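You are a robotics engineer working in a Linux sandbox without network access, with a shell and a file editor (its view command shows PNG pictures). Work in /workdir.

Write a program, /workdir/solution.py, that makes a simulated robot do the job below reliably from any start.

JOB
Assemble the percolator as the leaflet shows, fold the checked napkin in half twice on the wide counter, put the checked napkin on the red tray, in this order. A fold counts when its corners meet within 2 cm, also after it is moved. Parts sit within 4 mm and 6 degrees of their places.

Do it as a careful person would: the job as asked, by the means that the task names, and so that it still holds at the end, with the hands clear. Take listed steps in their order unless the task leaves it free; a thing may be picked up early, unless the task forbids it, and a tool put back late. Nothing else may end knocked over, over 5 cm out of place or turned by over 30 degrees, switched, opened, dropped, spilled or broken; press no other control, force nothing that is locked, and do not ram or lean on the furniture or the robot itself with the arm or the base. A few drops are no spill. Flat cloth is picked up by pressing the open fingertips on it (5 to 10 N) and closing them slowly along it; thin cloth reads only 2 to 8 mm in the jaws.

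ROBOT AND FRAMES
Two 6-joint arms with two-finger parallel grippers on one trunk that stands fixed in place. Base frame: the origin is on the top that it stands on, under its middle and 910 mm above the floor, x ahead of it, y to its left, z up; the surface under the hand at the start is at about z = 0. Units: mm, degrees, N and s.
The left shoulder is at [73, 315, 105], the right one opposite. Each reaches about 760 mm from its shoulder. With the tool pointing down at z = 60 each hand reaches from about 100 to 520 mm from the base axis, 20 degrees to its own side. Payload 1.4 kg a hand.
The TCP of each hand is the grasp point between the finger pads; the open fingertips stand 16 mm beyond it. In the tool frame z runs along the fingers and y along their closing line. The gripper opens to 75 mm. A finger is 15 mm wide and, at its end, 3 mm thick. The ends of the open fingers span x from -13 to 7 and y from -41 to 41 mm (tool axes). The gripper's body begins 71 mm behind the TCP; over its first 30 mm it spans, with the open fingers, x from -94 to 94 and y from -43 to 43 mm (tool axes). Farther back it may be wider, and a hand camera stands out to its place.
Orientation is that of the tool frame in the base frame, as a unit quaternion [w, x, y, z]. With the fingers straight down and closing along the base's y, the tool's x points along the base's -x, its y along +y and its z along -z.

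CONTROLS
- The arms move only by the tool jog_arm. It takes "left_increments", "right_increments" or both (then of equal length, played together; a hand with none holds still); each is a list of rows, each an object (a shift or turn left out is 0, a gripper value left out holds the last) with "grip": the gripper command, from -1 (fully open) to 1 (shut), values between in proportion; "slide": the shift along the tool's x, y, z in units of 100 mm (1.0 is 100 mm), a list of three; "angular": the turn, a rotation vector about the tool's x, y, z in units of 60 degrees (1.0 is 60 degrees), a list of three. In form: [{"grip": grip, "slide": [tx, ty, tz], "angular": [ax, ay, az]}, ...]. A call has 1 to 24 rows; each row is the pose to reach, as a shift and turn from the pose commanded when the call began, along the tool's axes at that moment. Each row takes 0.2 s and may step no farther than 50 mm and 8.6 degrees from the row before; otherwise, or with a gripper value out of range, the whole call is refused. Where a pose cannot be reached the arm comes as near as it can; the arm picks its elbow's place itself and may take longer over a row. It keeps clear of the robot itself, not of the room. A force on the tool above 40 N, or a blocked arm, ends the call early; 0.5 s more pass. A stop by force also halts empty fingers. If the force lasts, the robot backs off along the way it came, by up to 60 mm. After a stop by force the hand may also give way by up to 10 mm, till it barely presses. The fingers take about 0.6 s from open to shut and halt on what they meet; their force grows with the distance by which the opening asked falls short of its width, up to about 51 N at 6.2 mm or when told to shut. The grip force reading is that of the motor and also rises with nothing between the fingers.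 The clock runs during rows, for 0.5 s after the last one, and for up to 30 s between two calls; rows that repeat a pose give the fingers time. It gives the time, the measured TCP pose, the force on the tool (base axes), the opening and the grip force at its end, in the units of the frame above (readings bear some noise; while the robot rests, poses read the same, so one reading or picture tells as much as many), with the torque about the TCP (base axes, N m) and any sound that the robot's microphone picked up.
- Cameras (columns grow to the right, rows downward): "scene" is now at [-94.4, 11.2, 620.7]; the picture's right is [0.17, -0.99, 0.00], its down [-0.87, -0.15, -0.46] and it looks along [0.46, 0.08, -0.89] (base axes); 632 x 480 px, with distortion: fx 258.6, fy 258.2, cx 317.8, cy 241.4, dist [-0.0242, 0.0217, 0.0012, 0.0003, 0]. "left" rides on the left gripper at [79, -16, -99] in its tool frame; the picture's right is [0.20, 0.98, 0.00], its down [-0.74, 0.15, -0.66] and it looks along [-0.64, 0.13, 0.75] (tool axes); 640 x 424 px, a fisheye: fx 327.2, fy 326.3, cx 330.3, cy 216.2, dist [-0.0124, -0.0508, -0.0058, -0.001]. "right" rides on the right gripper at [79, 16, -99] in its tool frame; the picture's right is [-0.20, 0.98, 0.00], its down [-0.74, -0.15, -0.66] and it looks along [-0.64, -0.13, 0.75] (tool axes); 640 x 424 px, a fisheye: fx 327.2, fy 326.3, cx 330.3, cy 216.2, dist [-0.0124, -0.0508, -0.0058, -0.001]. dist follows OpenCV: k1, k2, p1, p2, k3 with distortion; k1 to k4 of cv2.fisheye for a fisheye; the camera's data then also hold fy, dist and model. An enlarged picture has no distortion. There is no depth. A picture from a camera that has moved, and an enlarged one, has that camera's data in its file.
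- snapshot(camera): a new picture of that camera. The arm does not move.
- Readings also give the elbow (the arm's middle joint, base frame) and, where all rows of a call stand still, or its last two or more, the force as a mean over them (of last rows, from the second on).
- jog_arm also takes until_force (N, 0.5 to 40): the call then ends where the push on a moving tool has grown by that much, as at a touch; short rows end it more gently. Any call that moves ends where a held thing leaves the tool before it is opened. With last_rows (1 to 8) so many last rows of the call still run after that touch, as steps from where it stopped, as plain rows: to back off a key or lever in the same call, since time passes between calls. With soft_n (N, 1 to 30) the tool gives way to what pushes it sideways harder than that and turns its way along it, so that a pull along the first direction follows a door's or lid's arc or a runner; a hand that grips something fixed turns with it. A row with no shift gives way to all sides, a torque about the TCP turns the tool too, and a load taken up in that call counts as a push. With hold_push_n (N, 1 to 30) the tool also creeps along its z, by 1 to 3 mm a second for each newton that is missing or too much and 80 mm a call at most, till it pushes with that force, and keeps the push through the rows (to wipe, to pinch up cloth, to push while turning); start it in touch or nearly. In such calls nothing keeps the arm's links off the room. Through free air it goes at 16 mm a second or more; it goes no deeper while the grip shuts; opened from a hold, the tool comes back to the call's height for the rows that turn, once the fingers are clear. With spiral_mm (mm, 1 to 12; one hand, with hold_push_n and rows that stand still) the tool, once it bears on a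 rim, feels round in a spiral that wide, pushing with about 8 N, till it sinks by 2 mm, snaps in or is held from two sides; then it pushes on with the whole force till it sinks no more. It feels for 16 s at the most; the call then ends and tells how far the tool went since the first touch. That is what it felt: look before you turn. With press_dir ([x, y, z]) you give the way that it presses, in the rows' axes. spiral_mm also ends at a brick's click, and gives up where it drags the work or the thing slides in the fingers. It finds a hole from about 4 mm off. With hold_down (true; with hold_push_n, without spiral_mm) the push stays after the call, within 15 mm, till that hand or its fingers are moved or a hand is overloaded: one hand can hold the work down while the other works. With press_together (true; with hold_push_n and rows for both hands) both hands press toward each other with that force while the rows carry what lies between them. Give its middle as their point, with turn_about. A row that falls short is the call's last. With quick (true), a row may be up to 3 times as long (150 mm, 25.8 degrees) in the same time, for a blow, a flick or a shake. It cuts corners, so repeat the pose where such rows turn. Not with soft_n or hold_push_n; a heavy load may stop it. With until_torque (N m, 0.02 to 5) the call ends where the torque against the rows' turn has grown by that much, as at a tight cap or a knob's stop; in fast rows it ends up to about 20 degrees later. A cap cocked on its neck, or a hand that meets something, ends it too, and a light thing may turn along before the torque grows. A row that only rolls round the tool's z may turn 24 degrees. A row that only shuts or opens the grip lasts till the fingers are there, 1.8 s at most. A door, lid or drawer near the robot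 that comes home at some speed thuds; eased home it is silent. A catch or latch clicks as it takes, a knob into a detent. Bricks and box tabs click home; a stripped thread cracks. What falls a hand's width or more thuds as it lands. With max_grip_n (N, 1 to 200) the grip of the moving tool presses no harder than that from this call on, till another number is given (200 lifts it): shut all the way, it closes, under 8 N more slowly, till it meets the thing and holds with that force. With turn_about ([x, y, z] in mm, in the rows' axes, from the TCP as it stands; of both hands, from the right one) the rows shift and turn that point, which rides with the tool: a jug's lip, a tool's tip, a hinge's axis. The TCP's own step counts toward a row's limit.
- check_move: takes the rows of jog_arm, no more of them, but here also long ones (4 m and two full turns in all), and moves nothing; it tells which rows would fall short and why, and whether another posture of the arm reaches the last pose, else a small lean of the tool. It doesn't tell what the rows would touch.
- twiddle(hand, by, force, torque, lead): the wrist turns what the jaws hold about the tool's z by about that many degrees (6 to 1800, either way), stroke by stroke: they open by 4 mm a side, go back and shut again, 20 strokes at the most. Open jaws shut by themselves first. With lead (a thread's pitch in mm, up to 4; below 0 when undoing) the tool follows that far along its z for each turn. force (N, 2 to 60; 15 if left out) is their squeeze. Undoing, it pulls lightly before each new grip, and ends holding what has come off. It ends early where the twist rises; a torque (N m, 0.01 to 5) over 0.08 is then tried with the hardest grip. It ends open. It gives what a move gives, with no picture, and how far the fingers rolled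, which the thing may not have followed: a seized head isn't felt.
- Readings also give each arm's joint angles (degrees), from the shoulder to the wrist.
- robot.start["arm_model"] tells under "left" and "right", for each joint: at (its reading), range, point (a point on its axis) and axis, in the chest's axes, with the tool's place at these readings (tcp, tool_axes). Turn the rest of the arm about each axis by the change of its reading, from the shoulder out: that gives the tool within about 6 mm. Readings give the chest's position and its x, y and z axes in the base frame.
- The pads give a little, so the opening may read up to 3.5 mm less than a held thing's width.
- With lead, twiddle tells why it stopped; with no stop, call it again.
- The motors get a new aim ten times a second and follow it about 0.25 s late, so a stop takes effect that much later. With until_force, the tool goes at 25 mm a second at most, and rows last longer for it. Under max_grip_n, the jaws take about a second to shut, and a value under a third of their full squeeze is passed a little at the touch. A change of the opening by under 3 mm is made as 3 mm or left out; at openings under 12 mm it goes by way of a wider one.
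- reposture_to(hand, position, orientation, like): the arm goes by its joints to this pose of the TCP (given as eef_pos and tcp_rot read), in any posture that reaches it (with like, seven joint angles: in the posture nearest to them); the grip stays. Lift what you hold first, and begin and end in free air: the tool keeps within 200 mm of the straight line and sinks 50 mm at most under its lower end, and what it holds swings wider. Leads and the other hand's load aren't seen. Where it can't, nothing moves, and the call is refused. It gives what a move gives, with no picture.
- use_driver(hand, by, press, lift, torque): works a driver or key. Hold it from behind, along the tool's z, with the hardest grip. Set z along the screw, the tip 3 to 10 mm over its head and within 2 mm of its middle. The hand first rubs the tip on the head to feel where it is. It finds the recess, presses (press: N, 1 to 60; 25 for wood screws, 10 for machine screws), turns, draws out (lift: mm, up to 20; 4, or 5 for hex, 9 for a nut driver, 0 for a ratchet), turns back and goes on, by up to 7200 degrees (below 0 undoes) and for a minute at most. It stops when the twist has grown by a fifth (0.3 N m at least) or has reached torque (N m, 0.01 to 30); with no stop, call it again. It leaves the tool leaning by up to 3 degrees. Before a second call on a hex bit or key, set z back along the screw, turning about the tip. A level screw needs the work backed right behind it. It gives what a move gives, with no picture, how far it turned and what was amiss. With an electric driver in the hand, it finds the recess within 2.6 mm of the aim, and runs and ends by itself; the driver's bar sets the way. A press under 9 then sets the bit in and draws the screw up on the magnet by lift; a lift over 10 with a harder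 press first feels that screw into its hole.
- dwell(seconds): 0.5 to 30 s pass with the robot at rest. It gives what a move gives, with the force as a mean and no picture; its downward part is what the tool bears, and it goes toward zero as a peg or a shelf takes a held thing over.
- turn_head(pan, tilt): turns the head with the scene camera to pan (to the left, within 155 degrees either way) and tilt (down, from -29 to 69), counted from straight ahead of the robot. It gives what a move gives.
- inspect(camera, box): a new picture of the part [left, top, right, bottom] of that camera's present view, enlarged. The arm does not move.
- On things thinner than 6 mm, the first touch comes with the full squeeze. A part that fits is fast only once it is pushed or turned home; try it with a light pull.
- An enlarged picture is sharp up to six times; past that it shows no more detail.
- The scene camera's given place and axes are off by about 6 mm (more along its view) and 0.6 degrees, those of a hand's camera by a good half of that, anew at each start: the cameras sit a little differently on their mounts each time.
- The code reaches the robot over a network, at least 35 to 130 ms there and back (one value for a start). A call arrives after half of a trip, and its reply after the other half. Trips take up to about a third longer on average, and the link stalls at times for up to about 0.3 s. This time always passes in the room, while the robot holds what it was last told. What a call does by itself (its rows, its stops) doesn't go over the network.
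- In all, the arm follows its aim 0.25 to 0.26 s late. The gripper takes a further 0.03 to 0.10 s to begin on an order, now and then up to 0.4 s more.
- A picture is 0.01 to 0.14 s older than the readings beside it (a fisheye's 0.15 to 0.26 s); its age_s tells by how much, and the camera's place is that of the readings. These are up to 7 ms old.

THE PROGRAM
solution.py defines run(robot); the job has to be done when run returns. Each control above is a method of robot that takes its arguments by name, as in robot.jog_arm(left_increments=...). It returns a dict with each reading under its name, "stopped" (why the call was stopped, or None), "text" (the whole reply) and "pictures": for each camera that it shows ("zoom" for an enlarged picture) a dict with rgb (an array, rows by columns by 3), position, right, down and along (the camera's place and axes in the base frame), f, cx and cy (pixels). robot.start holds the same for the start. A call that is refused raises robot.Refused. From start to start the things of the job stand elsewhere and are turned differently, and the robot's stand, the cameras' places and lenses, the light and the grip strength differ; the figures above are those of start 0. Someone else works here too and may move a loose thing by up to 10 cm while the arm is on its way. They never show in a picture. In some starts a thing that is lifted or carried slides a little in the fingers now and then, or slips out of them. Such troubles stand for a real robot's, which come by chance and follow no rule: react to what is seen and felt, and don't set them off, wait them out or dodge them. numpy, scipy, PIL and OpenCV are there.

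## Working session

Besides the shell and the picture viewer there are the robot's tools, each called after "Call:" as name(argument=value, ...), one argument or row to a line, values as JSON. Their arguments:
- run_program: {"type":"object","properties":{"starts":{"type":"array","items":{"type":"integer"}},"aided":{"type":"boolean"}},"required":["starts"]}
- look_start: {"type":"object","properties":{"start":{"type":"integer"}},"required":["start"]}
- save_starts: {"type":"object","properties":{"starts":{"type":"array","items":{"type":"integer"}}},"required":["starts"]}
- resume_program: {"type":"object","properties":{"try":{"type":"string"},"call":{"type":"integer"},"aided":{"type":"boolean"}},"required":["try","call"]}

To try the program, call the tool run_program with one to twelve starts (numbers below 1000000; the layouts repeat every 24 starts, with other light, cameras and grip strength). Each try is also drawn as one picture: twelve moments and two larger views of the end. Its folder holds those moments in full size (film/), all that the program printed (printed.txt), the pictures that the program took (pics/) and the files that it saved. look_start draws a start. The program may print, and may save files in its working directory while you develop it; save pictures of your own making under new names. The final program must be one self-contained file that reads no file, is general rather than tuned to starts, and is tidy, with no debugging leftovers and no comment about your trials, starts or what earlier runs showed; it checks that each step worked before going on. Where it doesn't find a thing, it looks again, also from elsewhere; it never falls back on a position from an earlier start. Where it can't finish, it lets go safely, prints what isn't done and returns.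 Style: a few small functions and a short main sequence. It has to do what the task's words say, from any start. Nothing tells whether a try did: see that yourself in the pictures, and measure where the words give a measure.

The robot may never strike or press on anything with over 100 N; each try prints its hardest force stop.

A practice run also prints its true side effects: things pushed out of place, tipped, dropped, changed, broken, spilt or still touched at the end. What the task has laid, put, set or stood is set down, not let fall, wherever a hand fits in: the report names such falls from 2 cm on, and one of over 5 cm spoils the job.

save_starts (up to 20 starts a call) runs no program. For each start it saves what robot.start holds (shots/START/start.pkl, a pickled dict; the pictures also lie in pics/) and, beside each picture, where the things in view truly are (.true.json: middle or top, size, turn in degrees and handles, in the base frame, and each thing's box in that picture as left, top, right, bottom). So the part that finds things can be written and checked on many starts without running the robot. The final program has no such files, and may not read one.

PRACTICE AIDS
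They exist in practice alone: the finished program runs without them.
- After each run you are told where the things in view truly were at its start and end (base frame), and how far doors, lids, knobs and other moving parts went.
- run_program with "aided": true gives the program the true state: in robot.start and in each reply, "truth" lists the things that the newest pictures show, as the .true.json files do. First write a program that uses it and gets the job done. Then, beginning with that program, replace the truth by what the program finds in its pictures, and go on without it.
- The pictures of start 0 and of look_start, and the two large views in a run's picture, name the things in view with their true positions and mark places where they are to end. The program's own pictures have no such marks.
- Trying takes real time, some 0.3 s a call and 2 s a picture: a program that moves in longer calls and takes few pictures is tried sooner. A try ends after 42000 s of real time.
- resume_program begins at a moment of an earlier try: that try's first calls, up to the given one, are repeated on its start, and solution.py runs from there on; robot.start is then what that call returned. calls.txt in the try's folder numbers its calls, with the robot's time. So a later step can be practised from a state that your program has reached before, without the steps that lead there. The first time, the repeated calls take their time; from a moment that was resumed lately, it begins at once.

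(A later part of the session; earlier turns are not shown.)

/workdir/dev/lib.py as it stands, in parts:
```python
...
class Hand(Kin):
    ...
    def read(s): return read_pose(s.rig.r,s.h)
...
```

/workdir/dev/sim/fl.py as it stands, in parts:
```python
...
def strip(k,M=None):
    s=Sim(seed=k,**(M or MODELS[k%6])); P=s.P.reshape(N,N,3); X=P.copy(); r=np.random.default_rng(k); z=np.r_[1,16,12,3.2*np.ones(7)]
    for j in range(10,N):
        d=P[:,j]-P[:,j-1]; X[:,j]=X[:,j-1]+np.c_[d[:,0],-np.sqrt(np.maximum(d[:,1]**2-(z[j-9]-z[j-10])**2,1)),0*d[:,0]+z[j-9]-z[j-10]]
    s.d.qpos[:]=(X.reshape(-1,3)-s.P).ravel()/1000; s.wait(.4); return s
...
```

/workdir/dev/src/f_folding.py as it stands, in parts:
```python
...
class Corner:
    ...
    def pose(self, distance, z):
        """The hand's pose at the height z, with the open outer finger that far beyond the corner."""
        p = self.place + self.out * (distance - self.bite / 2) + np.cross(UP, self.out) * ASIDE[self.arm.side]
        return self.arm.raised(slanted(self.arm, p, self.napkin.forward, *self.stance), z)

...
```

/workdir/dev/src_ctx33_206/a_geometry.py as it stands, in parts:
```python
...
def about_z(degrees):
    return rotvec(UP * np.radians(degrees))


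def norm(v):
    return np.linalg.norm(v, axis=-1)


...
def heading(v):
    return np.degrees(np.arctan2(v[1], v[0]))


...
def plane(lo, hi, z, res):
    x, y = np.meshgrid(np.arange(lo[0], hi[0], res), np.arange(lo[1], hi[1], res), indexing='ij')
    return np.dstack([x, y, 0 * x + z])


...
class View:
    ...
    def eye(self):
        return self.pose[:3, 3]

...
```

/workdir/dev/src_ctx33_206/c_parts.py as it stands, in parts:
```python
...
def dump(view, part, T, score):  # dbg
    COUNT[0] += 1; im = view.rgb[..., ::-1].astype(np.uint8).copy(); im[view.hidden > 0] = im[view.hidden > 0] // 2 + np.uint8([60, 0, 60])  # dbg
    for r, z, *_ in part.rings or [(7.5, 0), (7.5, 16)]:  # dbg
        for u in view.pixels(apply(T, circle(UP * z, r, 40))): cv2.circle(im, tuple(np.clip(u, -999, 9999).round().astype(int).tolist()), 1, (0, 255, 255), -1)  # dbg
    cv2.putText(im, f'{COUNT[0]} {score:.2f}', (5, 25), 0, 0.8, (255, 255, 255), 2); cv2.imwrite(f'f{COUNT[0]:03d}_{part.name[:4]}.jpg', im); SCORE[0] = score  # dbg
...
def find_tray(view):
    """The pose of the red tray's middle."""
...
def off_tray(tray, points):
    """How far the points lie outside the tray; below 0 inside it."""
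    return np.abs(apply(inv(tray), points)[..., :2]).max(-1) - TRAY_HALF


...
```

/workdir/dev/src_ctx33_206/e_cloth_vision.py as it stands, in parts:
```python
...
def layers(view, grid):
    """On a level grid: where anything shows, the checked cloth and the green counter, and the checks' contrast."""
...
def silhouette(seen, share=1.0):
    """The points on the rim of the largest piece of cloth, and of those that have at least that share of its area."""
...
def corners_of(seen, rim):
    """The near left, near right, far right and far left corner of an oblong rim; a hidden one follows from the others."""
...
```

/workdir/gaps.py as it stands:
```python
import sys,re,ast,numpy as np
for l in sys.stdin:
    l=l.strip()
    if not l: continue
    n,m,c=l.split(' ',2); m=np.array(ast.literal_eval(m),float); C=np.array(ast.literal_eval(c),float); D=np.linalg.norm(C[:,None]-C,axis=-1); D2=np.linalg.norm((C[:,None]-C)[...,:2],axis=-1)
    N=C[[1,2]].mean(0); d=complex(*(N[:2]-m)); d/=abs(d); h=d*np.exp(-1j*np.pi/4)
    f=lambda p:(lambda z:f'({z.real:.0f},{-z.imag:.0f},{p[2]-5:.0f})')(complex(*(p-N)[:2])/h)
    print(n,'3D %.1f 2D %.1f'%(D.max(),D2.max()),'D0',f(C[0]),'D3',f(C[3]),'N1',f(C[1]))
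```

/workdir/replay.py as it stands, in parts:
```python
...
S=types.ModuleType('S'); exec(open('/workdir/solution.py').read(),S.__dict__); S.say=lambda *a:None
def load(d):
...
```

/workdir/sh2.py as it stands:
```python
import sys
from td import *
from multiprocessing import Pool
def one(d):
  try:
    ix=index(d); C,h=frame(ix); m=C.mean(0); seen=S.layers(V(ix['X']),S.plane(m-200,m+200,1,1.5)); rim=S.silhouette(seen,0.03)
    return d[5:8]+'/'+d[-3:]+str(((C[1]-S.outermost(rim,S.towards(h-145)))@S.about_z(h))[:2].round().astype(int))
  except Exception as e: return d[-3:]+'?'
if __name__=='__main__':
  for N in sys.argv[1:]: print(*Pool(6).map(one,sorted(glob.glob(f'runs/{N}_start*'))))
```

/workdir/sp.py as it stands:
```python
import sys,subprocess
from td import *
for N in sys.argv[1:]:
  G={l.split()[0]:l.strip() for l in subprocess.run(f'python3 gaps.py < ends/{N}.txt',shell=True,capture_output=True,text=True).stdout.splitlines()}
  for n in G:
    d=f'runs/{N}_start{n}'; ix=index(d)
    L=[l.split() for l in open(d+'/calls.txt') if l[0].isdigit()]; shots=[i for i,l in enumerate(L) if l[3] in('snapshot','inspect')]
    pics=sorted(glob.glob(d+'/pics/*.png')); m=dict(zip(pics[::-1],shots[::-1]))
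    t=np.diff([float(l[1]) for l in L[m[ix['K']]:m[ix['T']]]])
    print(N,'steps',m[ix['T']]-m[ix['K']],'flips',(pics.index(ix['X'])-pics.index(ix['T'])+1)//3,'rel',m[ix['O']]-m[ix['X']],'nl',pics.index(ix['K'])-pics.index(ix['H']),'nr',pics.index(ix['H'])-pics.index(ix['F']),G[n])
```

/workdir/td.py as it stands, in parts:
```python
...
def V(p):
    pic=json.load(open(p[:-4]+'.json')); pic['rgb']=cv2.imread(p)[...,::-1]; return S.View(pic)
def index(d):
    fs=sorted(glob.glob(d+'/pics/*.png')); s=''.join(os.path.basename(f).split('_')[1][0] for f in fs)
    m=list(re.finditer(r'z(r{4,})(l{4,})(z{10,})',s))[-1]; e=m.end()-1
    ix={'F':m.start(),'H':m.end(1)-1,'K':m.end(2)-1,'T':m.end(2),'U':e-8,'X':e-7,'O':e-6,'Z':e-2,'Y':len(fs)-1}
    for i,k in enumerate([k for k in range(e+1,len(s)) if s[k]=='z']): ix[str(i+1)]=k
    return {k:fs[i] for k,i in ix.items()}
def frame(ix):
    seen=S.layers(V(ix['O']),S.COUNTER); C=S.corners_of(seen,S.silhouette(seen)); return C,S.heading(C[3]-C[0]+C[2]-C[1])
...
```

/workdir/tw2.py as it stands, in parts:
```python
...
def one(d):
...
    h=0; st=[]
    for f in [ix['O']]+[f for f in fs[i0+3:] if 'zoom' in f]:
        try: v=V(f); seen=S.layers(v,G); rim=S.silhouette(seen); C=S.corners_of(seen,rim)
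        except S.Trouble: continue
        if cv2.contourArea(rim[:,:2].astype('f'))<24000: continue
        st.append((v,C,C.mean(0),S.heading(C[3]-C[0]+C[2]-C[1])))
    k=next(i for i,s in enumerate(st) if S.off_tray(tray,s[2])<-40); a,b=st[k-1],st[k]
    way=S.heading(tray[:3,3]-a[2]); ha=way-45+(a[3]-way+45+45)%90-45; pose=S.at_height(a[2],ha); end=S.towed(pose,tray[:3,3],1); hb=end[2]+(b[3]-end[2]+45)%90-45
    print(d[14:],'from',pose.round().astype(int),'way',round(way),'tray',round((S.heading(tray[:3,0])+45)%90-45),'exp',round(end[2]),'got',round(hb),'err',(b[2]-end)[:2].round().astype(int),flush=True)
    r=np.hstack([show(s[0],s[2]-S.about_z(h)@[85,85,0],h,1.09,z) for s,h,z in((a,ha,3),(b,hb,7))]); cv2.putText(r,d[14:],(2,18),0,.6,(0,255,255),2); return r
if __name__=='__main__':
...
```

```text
Trying again: stopped in row 4 (left hand): the held thing left the tool; the commanded pose is now the measured one

start 343: the program ran to its end; ended at 713 s after 548 calls; force stops 0; side effects: none; picture: runs/207_start343/film.png
truly, at the start (base frame, mm): percolator middle [326.0, 106.0, 58.0], turned -173.0 degrees; pump stem middle [414.0, 278.0, 56.0], turned -81.0 degrees; coil spring middle [348.0, 333.0, 12.0], turned -81.0 degrees; coffee strainer middle [400.0, 404.0, 22.0], turned -81.0 degrees; spreader disc middle [270.0, 384.0, 10.0], turned -81.0 degrees; percolator lid middle [297.0, 262.0, 24.0], turned -81.0 degrees; checked napkin middle [375.0, -177.0, 0.0], its own corners [[173.0, -30.0, 1.0], [229.0, -368.0, 1.0], [568.0, -318.0, 1.0], [511.0, 20.0, 1.0]], 100% lying open; wide counter top [400.0, 70.0, 0.0], turned -90.0 degrees; red tray top [345.0, 328.0, 4.0], turned -81.0 degrees; red tray middle [345.0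, 328.0, 6.0], turned -81.0 degrees; microwave door middle [481.0, -493.0, 144.0], turned to 0.0 degrees (shut 0.0, open 100.0); microwave time dial middle [236.0, -468.0, 149.0], turned to 0.0 degrees (shut 0.0, open 330.0); microwave stop button middle [258.0, -477.0, 47.0], slid to -0.0 (shut 0.0, open 2.0); percolator leaflet middle [659.0, 262.0, 133.0], turned -88.0 degrees; microwave start button middle [214.0, -477.0, 47.0], slid to -0.0 (shut 0.0, open 2.0); microwave turntable middle [472.0, -663.0, 49.0], turned to 0.0 degrees (shut 0.0, open 90.0)
truly, at the end (base frame, mm): percolator middle [324.0, 103.0, 58.0], turned -178.0 degrees; percolator lid middle [315.0, 103.0, 129.0], turned -113.0 degrees; checked napkin middle [345.0, 311.0, 10.0], its own corners [[408.0, 218.0, 7.0], [400.0, 212.0, 5.0], [389.0, 210.0, 6.0], [399.0, 209.0, 13.0]], 25% lying open; wide counter top [400.0, 70.0, 0.0], turned -90.0 degrees; red tray top [345.0, 328.0, 4.0], turned -81.0 degrees; microwave time dial middle [236.0, -468.0, 149.0], turned to 0.0 degrees (shut 0.0, open 330.0); microwave door middle [481.0, -493.0, 144.0], turned to 0.0 degrees (shut 0.0, open 100.0); red tray middle [345.0, 328.0, 6.0], turned -81.0 degrees; microwave stop button middle [258.0, -477.0, 47.0], slid to -0.0 (shut 0.0, open 2.0); microwave start button middle [214.0, -477.0, 47.0], slid to -0.0 (shut 0.0, open 2.0); glass dish middle [425.0, -678.0, 296.0], turned 180.0 degrees; percolator leaflet middle [659.0, 262.0, 133.0], turned -88.0 degrees
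truly, parts that move: microwave door turns from 0 (shut) to 100 (open) degrees: 0 at the start, 0 to 0 on the way, 0 at the end; microwave time dial turns from 0 (shut) to 330 (open) degrees: 0 at the start, 0 to 0 on the way, 0 at the end; microwave stop button slides from 0 (shut) to 2 (open) mm: -0 at the start, -0 to -0 on the way, -0 at the end; microwave start button slides from 0 (shut) to 2 (open) mm: -0 at the start, -0 to -0 on the way, -0 at the end; microwave turntable turns from 0 (shut) to 90 (open) degrees: 0 at the start, 0 to 0 on the way, 0 at the end; toaster cancel button slides from 0 (shut) to 2 (open) mm: -0 at the start, -0 to -0 on the way, -0 at the end; toaster browning dial turns from 0 (shut) to 250 (open) degrees: 100 at the start, 100 to 100 on the way, 100 at the end
Trying again: there is no room for the hand

start 344: the program ran to its end; ended at 817 s after 607 calls; force stops 0; side effects: none; picture: runs/207_start344/film.png
truly, at the start (base frame, mm): percolator middle [333.0, 38.0, 58.0], turned 175.0 degrees; pump stem middle [242.0, 242.0, 56.0], turned 173.0 degrees; coil spring middle [312.0, 290.0, 12.0], turned 173.0 degrees; coffee strainer middle [366.0, 221.0, 22.0], turned 173.0 degrees; spreader disc middle [382.0, 352.0, 10.0], turned 173.0 degrees; percolator lid middle [258.0, 359.0, 24.0], turned 173.0 degrees; checked napkin middle [330.0, -194.0, 0.0], its own corners [[121.0, -56.0, 1.0], [193.0, -391.0, 1.0], [529.0, -326.0, 1.0], [457.0, 9.0, 1.0]], 100% lying open; wide counter top [350.0, 20.0, 0.0], turned -90.0 degrees; red tray top [309.0, 294.0, 4.0], turned 173.0 degrees; red tray middle [309.0, 294.0, 6.0], turned 173.0 degrees; microwave door middle [431.0, -543.0, 144.0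], turned to 0.0 degrees (shut 0.0, open 100.0); microwave stop button middle [208.0, -527.0, 47.0], slid to -0.0 (shut 0.0, open 2.0); microwave time dial middle [186.0, -518.0, 149.0], turned to 0.0 degrees (shut 0.0, open 330.0); percolator leaflet middle [671.0, 124.0, 133.0], turned -88.0 degrees; microwave start button middle [164.0, -527.0, 47.0], slid to -0.0 (shut 0.0, open 2.0); splint basket middle [580.0, 630.0, 43.0], turned -180.0 degrees
truly, at the end (base frame, mm): percolator middle [334.0, 38.0, 58.0], turned 174.0 degrees; percolator lid middle [325.0, 39.0, 129.0], turned 79.0 degrees; checked napkin middle [298.0, 299.0, 9.0], its own corners [[225.0, 222.0, 14.0], [237.0, 207.0, 5.0], [229.0, 213.0, 5.0], [227.0, 220.0, 15.0]], 26% lying open; red tray top [309.0, 294.0, 4.0], turned 173.0 degrees; microwave time dial middle [186.0, -518.0, 149.0], turned to 0.0 degrees (shut 0.0, open 330.0); microwave door middle [431.0, -543.0, 144.0], turned to 0.0 degrees (shut 0.0, open 100.0); red tray middle [309.0, 294.0, 6.0], turned 173.0 degrees; microwave stop button middle [208.0, -527.0, 47.0], slid to -0.0 (shut 0.0, open 2.0); microwave start button middle [164.0, -527.0, 47.0], slid to -0.0 (shut 0.0, open 2.0); glass dish middle [375.0, -728.0, 296.0], turned 180.0 degrees
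truly, parts that move: microwave door turns from 0 (shut) to 100 (open) degrees: 0 at the start, 0 to 0 on the way, 0 at the end; microwave stop button slides from 0 (shut) to 2 (open) mm: -0 at the start, -0 to -0 on the way, -0 at the end; microwave time dial turns from 0 (shut) to 330 (open) degrees: 0 at the start, 0 to 0 on the way, 0 at the end; microwave start button slides from 0 (shut) to 2 (open) mm: -0 at the start, -0 to -0 on the way, -0 at the end; microwave turntable turns from 0 (shut) to 90 (open) degrees: 0 at the start, 0 to 0 on the way, 0 at the end; toaster cancel button slides from 0 (shut) to 2 (open) mm: -0 at the start, -0 to -0 on the way, -0 at the end; toaster browning dial turns from 0 (shut) to 250 (open) degrees: 100 at the start, 100 to 100 on the way, 100 at the end; back bar stool seat turns from -90 (shut) to 90 (open) degrees: 0 at the start, 0 to 0 on the way, 0 at the end

start 345: the program ran to its end; ended at 659 s after 505 calls; force stops 0; side effects: none; picture: runs/207_start345/film.png
truly, at the start (base frame, mm): percolator middle [412.0, 113.0, 58.0], turned 174.0 degrees; pump stem middle [229.0, 399.0, 56.0], turned 104.0 degrees; coil spring middle [299.0, 351.0, 12.0], turned 104.0 degrees; coffee strainer middle [253.0, 276.0, 22.0], turned 104.0 degrees; spreader disc middle [381.0, 307.0, 10.0], turned 104.0 degrees; percolator lid middle [344.0, 426.0, 24.0], turned 104.0 degrees; checked napkin middle [390.0, -178.0, 0.0], its own corners [[193.0, -23.0, 1.0], [237.0, -364.0, 1.0], [577.0, -326.0, 1.0], [533.0, 14.0, 1.0]], 100% lying open; wide counter top [400.0, 70.0, 0.0], turned -90.0 degrees; red tray top [301.0, 355.0, 4.0], turned 104.0 degrees; microwave door middle [481.0, -493.0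, 144.0], turned to 0.0 degrees (shut 0.0, open 100.0); red tray middle [301.0, 355.0, 6.0], turned 104.0 degrees; microwave time dial middle [236.0, -468.0, 149.0], turned to 0.0 degrees (shut 0.0, open 330.0); microwave stop button middle [258.0, -477.0, 47.0], slid to -0.0 (shut 0.0, open 2.0); microwave start button middle [214.0, -477.0, 47.0], slid to -0.0 (shut 0.0, open 2.0); orange t-shirt middle [195.0, 794.0, 2.0], its own corners (two of the hem, then the upper outer ends) [[362.0, 1025.0, 2.0], [29.0, 1025.0, 2.0], [-57.0, 679.0, 3.0], [447.0, 679.0, 3.0]], the middle of its top edge [195.0, 591.0, 2.0], 100% lying open; microwave turntable middle [472.0, -663.0, 49.0], turned to 0.0 degrees (shut 0.0, open 90.0)
truly, at the end (base frame, mm): percolator middle [411.0, 112.0, 58.0], turned 174.0 degrees; percolator lid middle [402.0, 113.0, 129.0], turned 53.0 degrees; checked napkin middle [296.0, 344.0, 9.0], its own corners [[243.0, 240.0, 6.0], [257.0, 246.0, 5.0], [246.0, 250.0, 5.0], [241.0, 236.0, 5.0]], 26% lying open; wide counter top [400.0, 70.0, 0.0], turned -90.0 degrees; red tray top [301.0, 355.0, 4.0], turned 104.0 degrees; microwave time dial middle [236.0, -468.0, 149.0], turned to 0.0 degrees (shut 0.0, open 330.0); microwave door middle [481.0, -493.0, 144.0], turned to 0.0 degrees (shut 0.0, open 100.0); red tray middle [301.0, 355.0, 6.0], turned 104.0 degrees; microwave stop button middle [258.0, -477.0, 47.0], slid to -0.0 (shut 0.0, open 2.0); microwave start button middle [214.0, -477.0, 47.0], slid to -0.0 (shut 0.0, open 2.0); glass dish middle [425.0, -678.0, 296.0], turned 180.0 degrees
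truly, parts that move: microwave door turns from 0 (shut) to 100 (open) degrees: 0 at the start, 0 to 0 on the way, 0 at the end; microwave time dial turns from 0 (shut) to 330 (open) degrees: 0 at the start, 0 to 0 on the way, 0 at the end; microwave stop button slides from 0 (shut) to 2 (open) mm: -0 at the start, -0 to -0 on the way, -0 at the end; microwave start button slides from 0 (shut) to 2 (open) mm: -0 at the start, -0 to -0 on the way, -0 at the end; microwave turntable turns from 0 (shut) to 90 (open) degrees: 0 at the start, 0 to 0 on the way, 0 at the end; toaster cancel button slides from 0 (shut) to 2 (open) mm: -0 at the start, -0 to -0 on the way, -0 at the end; toaster browning dial turns from 0 (shut) to 250 (open) degrees: 100 at the start, 100 to 100 on the way, 100 at the end

start 346: the program ran to its end; ended at 676 s after 510 calls; force stops 0; side effects: none; picture: runs/207_start346/film.png
truly, at the start (base frame, mm): percolator middle [355.0, 202.0, 58.0], turned 6.0 degrees; pump stem middle [195.0, 376.0, 56.0], turned 176.0 degrees; coil spring middle [263.0, 428.0, 12.0], turned 176.0 degrees; coffee strainer middle [320.0, 362.0, 22.0], turned 176.0 degrees; spreader disc middle [329.0, 494.0, 10.0], turned 176.0 degrees; percolator lid middle [205.0, 494.0, 24.0], turned 176.0 degrees; checked napkin middle [373.0, -142.0, 0.0], its own corners [[209.0, 47.0, 1.0], [188.0, -295.0, 1.0], [529.0, -323.0, 1.0], [550.0, 19.0, 1.0]], 100% lying open; wide counter top [400.0, 120.0, 0.0], turned -90.0 degrees; red tray top [259.0, 432.0, 4.0], turned 176.0 degrees; microwave door middle [481.0, -443.0, 144.0], turned to 0.0 degrees (shut 0.0, open 100.0); microwave stop button middle [258.0, -427.0, 47.0], slid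 to -0.0 (shut 0.0, open 2.0); red tray middle [259.0, 432.0, 6.0], turned 176.0 degrees; microwave start button middle [214.0, -427.0, 47.0], slid to -0.0 (shut 0.0, open 2.0); orange t-shirt middle [195.0, 844.0, 2.0], its own corners (two of the hem, then the upper outer ends) [[362.0, 1075.0, 2.0], [29.0, 1075.0, 2.0], [-57.0, 729.0, 3.0], [447.0, 729.0, 3.0]], the middle of its top edge [195.0, 641.0, 2.0], 100% lying open; microwave turntable middle [472.0, -614.0, 49.0], turned to 0.0 degrees (shut 0.0, open 90.0); toaster cancel button middle [-10.0, -445.0, 38.0], slid to -0.0 (shut 0.0, open 2.0)
truly, at the end (base frame, mm): percolator middle [355.0, 202.0, 58.0], turned 4.0 degrees; percolator lid middle [364.0, 203.0, 129.0], turned 108.0 degrees; checked napkin middle [245.0, 425.0, 8.0], its own corners [[168.0, 341.0, 18.0], [174.0, 342.0, 5.0], [165.0, 348.0, 6.0], [176.0, 342.0, 18.0]], 26% lying open; wide counter top [400.0, 120.0, 0.0], turned -90.0 degrees; red tray top [259.0, 432.0, 4.0], turned 176.0 degrees; microwave time dial middle [236.0, -418.0, 149.0], turned to 0.0 degrees (shut 0.0, open 330.0); microwave door middle [481.0, -443.0, 144.0], turned to 0.0 degrees (shut 0.0, open 100.0); glass dish middle [425.0, -628.0, 296.0], turned 180.0 degrees; microwave stop button middle [258.0, -427.0, 47.0], slid to -0.0 (shut 0.0, open 2.0); microwave start button middle [214.0, -427.0, 47.0], slid to -0.0 (shut 0.0, open 2.0); red tray middle [259.0, 432.0, 6.0], turned 176.0 degrees; percolator leaflet middle [606.0, 335.0, 133.0], turned -104.0 degrees
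truly, parts that move: microwave door turns from 0 (shut) to 100 (open) degrees: 0 at the start, 0 to 0 on the way, 0 at the end; microwave stop button slides from 0 (shut) to 2 (open) mm: -0 at the start, -0 to -0 on the way, -0 at the end; microwave start button slides from 0 (shut) to 2 (open) mm: -0 at the start, -0 to -0 on the way, -0 at the end; microwave turntable turns from 0 (shut) to 90 (open) degrees: 0 at the start, 0 to 0 on the way, 0 at the end; toaster cancel button slides from 0 (shut) to 2 (open) mm: -0 at the start, -0 to -0 on the way, -0 at the end; microwave time dial turns from 0 (shut) to 330 (open) degrees: 0 at the start, 0 to 0 on the way, 0 at the end; toaster browning dial turns from 0 (shut) to 250 (open) degrees: 100 at the start, 100 to 100 on the way, 100 at the end; back bar stool seat turns from -90 (shut) to 90 (open) degrees: 0 at the start, 0 to 0 on the way, 0 at the end

start 347: the program ran to its end; ended at 765 s after 569 calls; force stops 0; side effects: none; picture: runs/207_start347/film.png
truly, at the start (base frame, mm): percolator middle [404.0, 77.0, 58.0], turned 5.0 degrees; pump stem middle [363.0, 315.0, 56.0], turned -113.0 degrees; coil spring middle [336.0, 396.0, 12.0], turned -113.0 degrees; coffee strainer middle [417.0, 429.0, 22.0], turned -113.0 degrees; spreader disc middle [295.0, 480.0, 10.0], turned -113.0 degrees; percolator lid middle [254.0, 362.0, 24.0], turned -113.0 degrees; checked napkin middle [370.0, -179.0, 0.0], its own corners [[169.0, -30.0, 1.0], [223.0, -369.0, 1.0], [562.0, -322.0, 1.0], [508.0, 17.0, 1.0]], 100% lying open; wide counter top [400.0, 70.0, 0.0], turned -90.0 degrees; red tray top [330.0, 393.0, 4.0], turned -113.0 degrees; red tray middle [330.0, 393.0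, 6.0], turned -113.0 degrees; microwave door middle [481.0, -493.0, 144.0], turned to 0.0 degrees (shut 0.0, open 100.0); microwave time dial middle [236.0, -468.0, 149.0], turned to 0.0 degrees (shut 0.0, open 330.0); microwave stop button middle [258.0, -477.0, 47.0], slid to -0.0 (shut 0.0, open 2.0); percolator leaflet middle [710.0, 234.0, 133.0], turned -89.0 degrees; microwave turntable middle [472.0, -663.0, 49.0], turned to 0.0 degrees (shut 0.0, open 90.0)
truly, at the end (base frame, mm): percolator middle [405.0, 76.0, 58.0], turned 6.0 degrees; percolator lid middle [414.0, 77.0, 129.0], turned 168.0 degrees; checked napkin middle [308.0, 389.0, 8.0], its own corners [[202.0, 336.0, 15.0], [212.0, 349.0, 5.0], [210.0, 356.0, 5.0], [205.0, 340.0, 12.0]], 26% lying open; wide counter top [400.0, 70.0, 0.0], turned -90.0 degrees; red tray top [330.0, 393.0, 4.0], turned -113.0 degrees; microwave time dial middle [236.0, -468.0, 149.0], turned to 0.0 degrees (shut 0.0, open 330.0); microwave door middle [481.0, -493.0, 144.0], turned to 0.0 degrees (shut 0.0, open 100.0); microwave stop button middle [258.0, -477.0, 47.0], slid to -0.0 (shut 0.0, open 2.0); red tray middle [330.0, 393.0, 6.0], turned -113.0 degrees; microwave start button middle [214.0, -477.0, 47.0], slid to -0.0 (shut 0.0, open 2.0); glass dish middle [425.0, -678.0, 296.0], turned 180.0 degrees
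truly, parts that move: microwave door turns from 0 (shut) to 100 (open) degrees: 0 at the start, 0 to 0 on the way, 0 at the end; microwave time dial turns from 0 (shut) to 330 (open) degrees: 0 at the start, 0 to 0 on the way, 0 at the end; microwave stop button slides from 0 (shut) to 2 (open) mm: -0 at the start, -0 to -0 on the way, -0 at the end; microwave turntable turns from 0 (shut) to 90 (open) degrees: 0 at the start, 0 to 0 on the way, 0 at the end; microwave start button slides from 0 (shut) to 2 (open) mm: -0 at the start, -0 to -0 on the way, -0 at the end; toaster cancel button slides from 0 (shut) to 2 (open) mm: -0 at the start, -0 to -0 on the way, -0 at the end; toaster browning dial turns from 0 (shut) to 250 (open) degrees: 100 at the start, 100 to 100 on the way, 100 at the end
```

```bash
cd /workdir; cat > ends/207.txt <<'E'
336 299,360 [[255,263,10],[251,261,5],[245,263,6],[258,260,18]]
337 320,295 [[394,213,8],[383,203,5],[381,200,5],[385,199,6]]
339 323,405 [[253,327,7],[260,314,5],[252,319,5],[254,323,14]]
340 324,365 [[248,282,13],[250,288,5],[247,288,5],[244,288,15]]
341 332,402 [[284,311,8],[299,305,5],[285,312,5],[296,302,17]]
342 340,396 [[315,286,6],[298,294,5],[293,297,5],[296,287,5]]
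343 345,311 [[408,218,7],[400,212,5],[389,210,6],[399,209,13]]
344 298,299 [[225,222,14],[237,207,5],[229,213,5],[227,220,15]]
345 296,344 [[243,240,6],[257,246,5],[246,250,5],[241,236,5]]
346 245,425 [[168,341,18],[174,342,5],[165,348,6],[176,342,18]]
347 308,389 [[202,336,15],[212,349,5],[210,356,5],[205,340,12]]
E
python3 gaps.py < ends/207.txt; python3 td.py TZ $(ls -d runs/207_start3* | grep -v 338); python3 sp.py 207 | cut -c1-45; python3 sh2.py 207 | sed 's/[0-9]*\///g'
```

```text
336 3D 17.9 2D 13.3 D0 (-7,-1,5) D3 (-9,-5,13) N1 (-3,-2,0)
337 3D 18.6 2D 18.4 D0 (-14,-9,3) D3 (2,-3,1) N1 (-2,-1,0)
339 3D 14.9 2D 14.8 D0 (2,11,2) D3 (1,7,9) N1 (-4,-3,0)
340 3D 11.7 2D 7.2 D0 (1,-6,8) D3 (4,0,10) N1 (-1,-0,0)
341 3D 19.1 2D 16.2 D0 (6,5,3) D3 (-1,-8,12) N1 (-5,-6,0)
342 3D 24.6 2D 24.6 D0 (-15,-16,1) D3 (3,-8,0) N1 (-2,-2,0)
343 3D 20.6 2D 20.6 D0 (-11,-11,2) D3 (0,-5,8) N1 (-3,-5,0)
344 3D 21.2 2D 19.2 D0 (6,13,9) D3 (4,11,10) N1 (-3,-4,0)
345 3D 18.9 2D 18.9 D0 (11,-5,1) D3 (14,-8,0) N1 (-4,-4,0)
346 3D 17.3 2D 12.5 D0 (2,-4,13) D3 (-6,-3,13) N1 (-4,-3,0)
347 3D 23.7 2D 21.5 D0 (1,-19,10) D3 (0,-14,7) N1 (-2,-3,0)
207 steps 10 flips 1 rel 18 nl 7 nr 4 336 3D 
207 steps 12 flips 1 rel 18 nl 7 nr 4 337 3D 
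207 steps 7 flips 1 rel 20 nl 7 nr 4 339 3D 1
207 steps 9 flips 2 rel 19 nl 7 nr 4 340 3D 1
207 steps 8 flips 1 rel 18 nl 4 nr 4 341 3D 1
207 steps 11 flips 1 rel 20 nl 7 nr 4 342 3D 
207 steps 11 flips 1 rel 19 nl 4 nr 4 343 3D 
207 steps 13 flips 1 rel 19 nl 10 nr 4 344 3D
207 steps 10 flips 1 rel 20 nl 4 nr 4 345 3D 
207 steps 14 flips 1 rel 19 nl 4 nr 4 346 3D 
207 steps 10 flips 2 rel 20 nl 4 nr 7 347 3D 
336[ 3 -5] 337[ -4 -10] 338? 339[ 5 -4] 340[-2 -5] 341[  2 -13] 342[ 16 -15] 343[ -5 -11] 344[10 -8] 345[ -8 -18] 346[ 9 -5] 347[-27 -49]
```

View /workdir/pics/m.png

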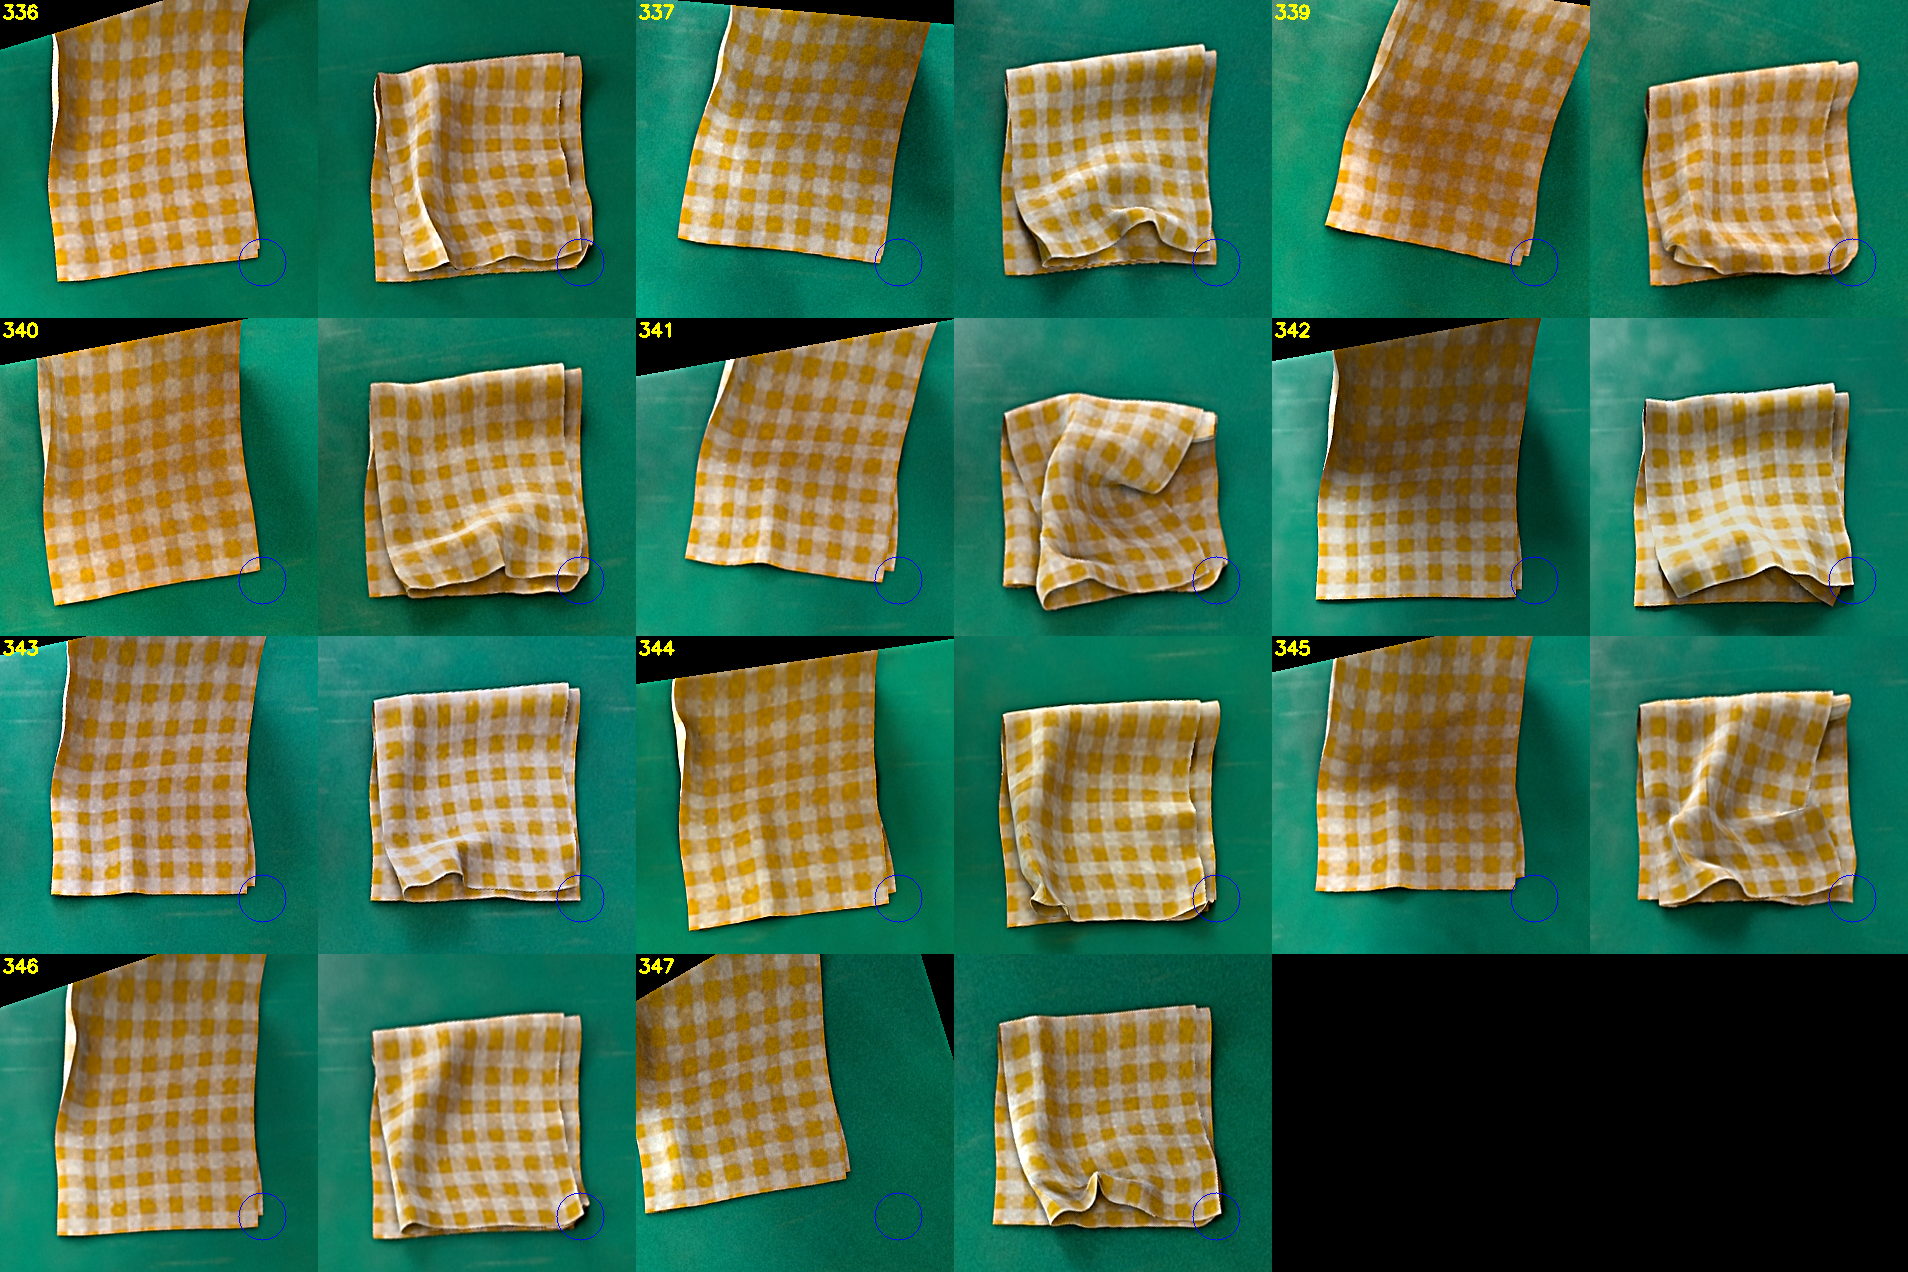

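```bash
cd /workdir; cat tw2.py | cut -c1-250; cat > ft.py <<'E'
import sys,ast,pickle
from td import *
from multiprocessing import Pool
def one(a):
  N,l=a; n,m,c=l.split(' ',2); m=np.array([*ast.literal_eval(m),0.]); C=np.array(ast.literal_eval(c),float); d=f'runs/{N}_start{n}'
  try:
    Nn=C[[1,2]].mean(0); hf=(S.heading(m-Nn)-45+60)%360-60; R=S.about_z(hf); o=((C[0]+C[3])/2-Nn)@R; dd=(C[0]-C[3])@R
    ix=index(d); C0,h0=frame(ix); fs=sorted(glob.glob(d+'/pics/*.png')); seq=[(C0.mean(0),h0)]
    for k in range(1,12):
        if str(k) not in ix: break
        v=V(ix[str(k)]); ray=v.pose[:3,2]; p=v.eye-ray*v.eye[2]/ray[2]; seen=S.layers(v,S.plane(p-220,p+220,1,2))
        try: c=S.corners_of(seen,S.silhouette(seen))
        except Exception: continue
        seq.append((c.mean(0),S.heading(c[3]-c[0]+c[2]-c[1])))
    i=max(k for k in range(len(seq)) if S.norm(seq[k][0]-m)>90); p,h=seq[i]; way=S.heading(seq[i+1][0]-p); h=hf+(h-hf+45)%90-45; h2=hf+(seq[i+1][1]-hf+45)%90-45
    return dict(N=int(N),n=int(n),long=-o[0],left=o[1],dl=-dd[0],dy=dd[1],h0=h0,x0=seq[0][0][0],y0=seq[0][0][1],hpre=h,turn=h2-h,skew=way-h-45,length=S.norm(seq[i+1][0]-p),hf=hf,slides=i,tidy=len(seq)-i-2,px=p[0],py=p[1],gap=np.linalg.norm(C[:,None]-C,axis=-1).max())
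  except Exception as e: print(d,repr(e))
if __name__=='__main__':
  R=[r for r in Pool(8).map(one,[(N,l) for N in sys.argv[1:] for l in open(f'ends/{N}.txt') if l.strip()]) if r]; pickle.dump(R,open('/tmp/ft.pkl','wb'))
E
time python3 ft.py 186 198 205 206 207; cat > /tmp/r.py <<'E'
import pickle,numpy as np
from scipy.stats import spearmanr
R=pickle.load(open('/tmp/ft.pkl','rb')); D={k:np.array([r[k] for r in R],float) for k in R[0]}
ins={186:22,198:24,205:26,206:23.5,207:19.5}; D['left0']=D['left']-np.array([ins[int(n)]-21 for n in D['N']])
print(len(R),{b:D['left0'][D['N']==b].mean().round(1) for b in ins},D['left0'].std(),D['long'].std())
for k in list(D)[6:-2]: print(k,D[k].mean().round(),D[k].std().round(),*[f'{t} {spearmanr(D[k],D[t])[0]:+.2f}' for t in('long','left0','dl','dy','gap')])
E
python3 /tmp/r.py
```

```text
"""tw2.py dirs: packet before and after the tow, each in its own frame, with numbers"""
import sys,glob,os,cv2,numpy as np
from td import *
from multiprocessing import Pool
def one(d):
    fs=sorted(glob.glob(d+'/pics/*.png')); ix=index(d); i0=fs.index(ix['Z']); tray=S.find_tray(V(fs[i0+1])); G=S.plane((60,-400),(640,560),3,2)
    h=0; st=[]
    for f in [ix['O']]+[f for f in fs[i0+3:] if 'zoom' in f]:
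        try: v=V(f); seen=S.layers(v,G); rim=S.silhouette(seen); C=S.corners_of(seen,rim)
        except S.Trouble: continue
        if cv2.contourArea(rim[:,:2].astype('f'))<24000: continue
        st.append((v,C,C.mean(0),S.heading(C[3]-C[0]+C[2]-C[1])))
    k=next(i for i,s in enumerate(st) if S.off_tray(tray,s[2])<-40); a,b=st[k-1],st[k]
    way=S.heading(tray[:3,3]-a[2]); ha=way-45+(a[3]-way+45+45)%90-45; pose=S.at_height(a[2],ha); end=S.towed(pose,tray[:3,3],1); hb=end[2]+(b[3]-end[2]+45)%90-45
    print(d[14:],'from',pose.round().astype(int),'way',round(way),'tray',round((S.heading(tray[:3,0])+45)%90-45),'exp',round(end[2]),'got',round(hb),'err',(b[2]-end)[:2].round().astype(int),flush=True)
    r=np.hstack([show(s[0],s[2]-S.about_z(h)@[85,85,0],h,1.09,z) for s,h,z in((a,ha,3),(b,hb,7))]); cv2.putText(r,d[14:],(2,18),0,.6,(0,255,255),2); return r
if __name__=='__main__':
    rows=list(map(one,sys.argv[1:])); n=4; rows+=[rows[0]*0]*(-len(rows)%n)
    cv2.imwrite('pics/m.png',np.vstack([np.hstack(rows[i:i+n]) for i in range(0,len(rows),n)]))
runs/186_start288 IndexError('list index out of range')
runs/186_start289 IndexError('list index out of range')
runs/205_start313 IndexError('list index out of range')
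runs/206_start333 IndexError('list index out of range')
runs/206_start334 IndexError('list index out of range')
runs/198_start300 IndexError('list index out of range')
runs/198_start301 IndexError('list index out of range')
runs/206_start335 IndexError('list index out of range')
runs/207_start336 IndexError('list index out of range')
runs/186_start291 IndexError('list index out of range')
runs/198_start310 IndexError('list index out of range')
runs/206_start326 IndexError('list index out of range')
runs/198_start302 IndexError('list index out of range')
runs/198_start303 IndexError('list index out of range')
runs/198_start307 IndexError('list index out of range')
runs/205_start321 IndexError('list index out of range')
runs/205_start322 IndexError('list index out of range')
runs/207_start339 IndexError('list index out of range')
runs/186_start298 IndexError('list index out of range')
runs/186_start299 IndexError('list index out of range')
runs/198_start308 IndexError('list index out of range')
runs/198_start309 IndexError('list index out of range')
runs/207_start345 IndexError('list index out of range')
runs/186_start294 IndexError('list index out of range')
runs/205_start317 IndexError('list index out of range')
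runs/205_start318 IndexError('list index out of range')
runs/206_start327 IndexError('list index out of range')
runs/206_start328 IndexError('list index out of range')
runs/207_start340 IndexError('list index out of range')
runs/207_start341 IndexError('list index out of range')
runs/186_start292 IndexError('list index out of range')
runs/186_start293 IndexError('list index out of range')
runs/205_start316 IndexError('list index out of range')
runs/206_start331 IndexError('list index out of range')
runs/206_start332 IndexError('list index out of range')
runs/207_start346 IndexError('list index out of range')
runs/207_start347 IndexError('list index out of range')
runs/186_start297 IndexError('list index out of range')
runs/198_start304 IndexError('list index out of range')
runs/205_start323 IndexError('list index out of range')
runs/206_start324 IndexError('list index out of range')
runs/207_start342 IndexError('list index out of range')
16 {186: np.float64(-2.3), 198: np.float64(-6.4), 205: np.float64(-0.7), 206: np.float64(8.3), 207: np.float64(0.8)} 7.50877349057457 9.470353929957149
h0 -2.0 7.0 long +0.45 left0 +0.15 dl +0.11 dy -0.27 gap +0.13
x0 363.0 16.0 long -0.37 left0 -0.50 dl -0.17 dy +0.16 gap -0.31
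y0 -181.0 32.0 long +0.11 left0 -0.17 dl +0.08 dy +0.03 gap +0.25
hpre 27.0 50.0 long +0.01 left0 -0.33 dl -0.59 dy -0.38 gap +0.46
turn -5.0 29.0 long -0.46 left0 +0.13 dl +0.21 dy +0.36 gap -0.19
skew -9.0 28.0 long -0.10 left0 +0.31 dl +0.45 dy +0.25 gap -0.24
length 233.0 42.0 long +0.44 left0 +0.37 dl +0.30 dy +0.48 gap +0.26
hf 30.0 33.0 long +0.03 left0 -0.03 dl -0.45 dy -0.18 gap +0.44
slides 3.0 1.0 long -0.28 left0 +0.41 dl +0.28 dy -0.07 gap -0.12
tidy 0.0 0.0 long -0.42 left0 -0.03 dl -0.20 dy -0.03 gap +0.36
px 226.0 110.0 long -0.09 left0 -0.48 dl -0.57 dy -0.19 gap +0.49
py 67.0 62.0 long -0.35 left0 +0.19 dl +0.28 dy +0.18 gap -0.33
real	0m4.827s
user	0m8.699s
sys	0m0.559s
```

```bash
cd /workdir; python3 - <<'E'
s=open('ft.py').read(); a=s.index("    for k in range(1,12)"); b=s.index("    return dict")
s=s[:a]+'''    i0=fs.index(ix['Z']); tray=S.find_tray(V(fs[i0+1])); G=S.plane((60,-400),(640,560),3,2)
    for f in [f for f in fs[i0+3:] if 'zoom' in f]:
        try: seen=S.layers(V(f),G); rim=S.silhouette(seen); c=S.corners_of(seen,rim)
        except S.Trouble: continue
        if cv2.contourArea(rim[:,:2].astype('f'))>22000: seq.append((c.mean(0),S.heading(c[3]-c[0]+c[2]-c[1])))
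    seq.append((m,hf)); i=next(k for k,s in enumerate(seq) if S.off_tray(tray,s[0])<-40)-1; p,h=seq[i]; way=S.heading(tray[:3,3]-p); h=way-45+(h-way+90)%90-45; h2=hf+(seq[i+1][1]-hf+45)%90-45
    rimang=(S.heading(tray[:3,0])-way)%90-45
'''+s[b:].replace("px=p[0]","rimang=rimang,way=way,px=p[0]").replace("-45+60)%360-60","-45+90)%360-90"); open('ft.py','w').write(s)
E
python3 ft.py 186 198 205 206 207; python3 /tmp/r.py; python3 - <<'E'
import pickle
R=pickle.load(open('/tmp/ft.pkl','rb'))
print('far:',[(r['n'],round(r['gap']),round(r['long']),round(r['left']),round(r['dl']),round(r['dy'])) for r in R if r['px']>400])
import collections; L=collections.defaultdict(list)
for r in R: L[r['n']%24].append((round(r['gap']),round(r['long']),round(r['left'])))
for k in sorted(L): print(k,*L[k],end=' | ')
E
```

```text
58 {186: np.float64(-3.4), 198: np.float64(-2.8), 205: np.float64(-2.1), 206: np.float64(4.4), 207: np.float64(-2.0)} 7.220917274143207 8.536639068330587
h0 -3.0 7.0 long +0.19 left0 +0.08 dl +0.13 dy +0.07 gap -0.07
x0 364.0 15.0 long -0.12 left0 +0.03 dl +0.17 dy +0.10 gap -0.15
y0 -175.0 40.0 long -0.00 left0 -0.19 dl +0.22 dy +0.04 gap +0.00
hpre 13.0 31.0 long +0.11 left0 -0.21 dl -0.18 dy +0.08 gap +0.17
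turn 9.0 25.0 long -0.07 left0 +0.04 dl +0.06 dy -0.01 gap +0.01
skew 8.0 14.0 long -0.10 left0 +0.06 dl +0.14 dy +0.04 gap -0.02
length 310.0 36.0 long -0.14 left0 -0.36 dl -0.31 dy -0.22 gap -0.01
hf 17.0 28.0 long +0.13 left0 +0.03 dl -0.18 dy +0.06 gap +0.30
slides 3.0 1.0 long -0.07 left0 +0.31 dl +0.21 dy -0.07 gap +0.02
tidy 1.0 1.0 long +0.08 left0 -0.07 dl -0.13 dy -0.08 gap +0.09
rimang -4.0 19.0 long -0.04 left0 -0.11 dl -0.14 dy -0.16 gap +0.11
way 65.0 22.0 long +0.02 left0 -0.22 dl -0.09 dy +0.18 gap +0.19
px 211.0 96.0 long +0.13 left0 -0.17 dl -0.13 dy +0.02 gap +0.25
py 95.0 51.0 long -0.10 left0 +0.12 dl +0.33 dy +0.01 gap +0.00
far: [(289, 16, -3, -2, 2, 1), (295, 25, -17, -2, -10, -3), (313, 42, 20, -6, -30, 5), (319, 20, 13, 2, -10, 2), (337, 19, -6, -6, -16, -6)]
0 (10, 5, -5) (17, 9, 4) (18, -8, -3) | 1 (16, -3, -2) (42, 20, -6) (19, -6, -6) | 2 (15, -2, -5) (20, 16, 3) | 3 (15, -3, -4) (15, 1, 9) | 4 (16, 7, -3) (25, -6, -4) (12, 3, -3) | 5 (31, 11, 10) (25, 12, 8) (19, 3, -1) | 6 (17, -5, -5) (16, -2, 9) (25, -6, -12) | 7 (25, -17, -2) (20, 13, 2) (21, -5, -8) | 8 (16, 4, 3) (13, -6, 8) (21, 5, 12) | 9 (14, 6, 0) (12, 4, 5) (19, 12, -6) | 10 (17, -6, -10) (12, -1, 3) (17, -2, -4) | 11 (12, 2, -4) (32, 23, 0) (24, 1, -16) | 12 (29, 16, 19) (16, 12, 4) | 13 (26, 2, 17) (17, 0, 8) | 14 (14, 3, -2) (21, 4, 11) | 15 (14, -5, -2) (15, 0, 7) | 16 (11, -3, 0) (13, 7, 3) | 17 (15, 4, 0) (14, -1, 1) | 18 (13, 2, -5) (41, 23, 23) | 19 (24, 9, -7) (19, 5, 7) | 20 (15, -3, 0) (11, -2, -3) | 21 (9, -2, -4) (21, -7, 16) | 22 (23, -14, -8) (24, -18, 6) | 23 (18, -6, -4) (9, 3, 0) | 
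```

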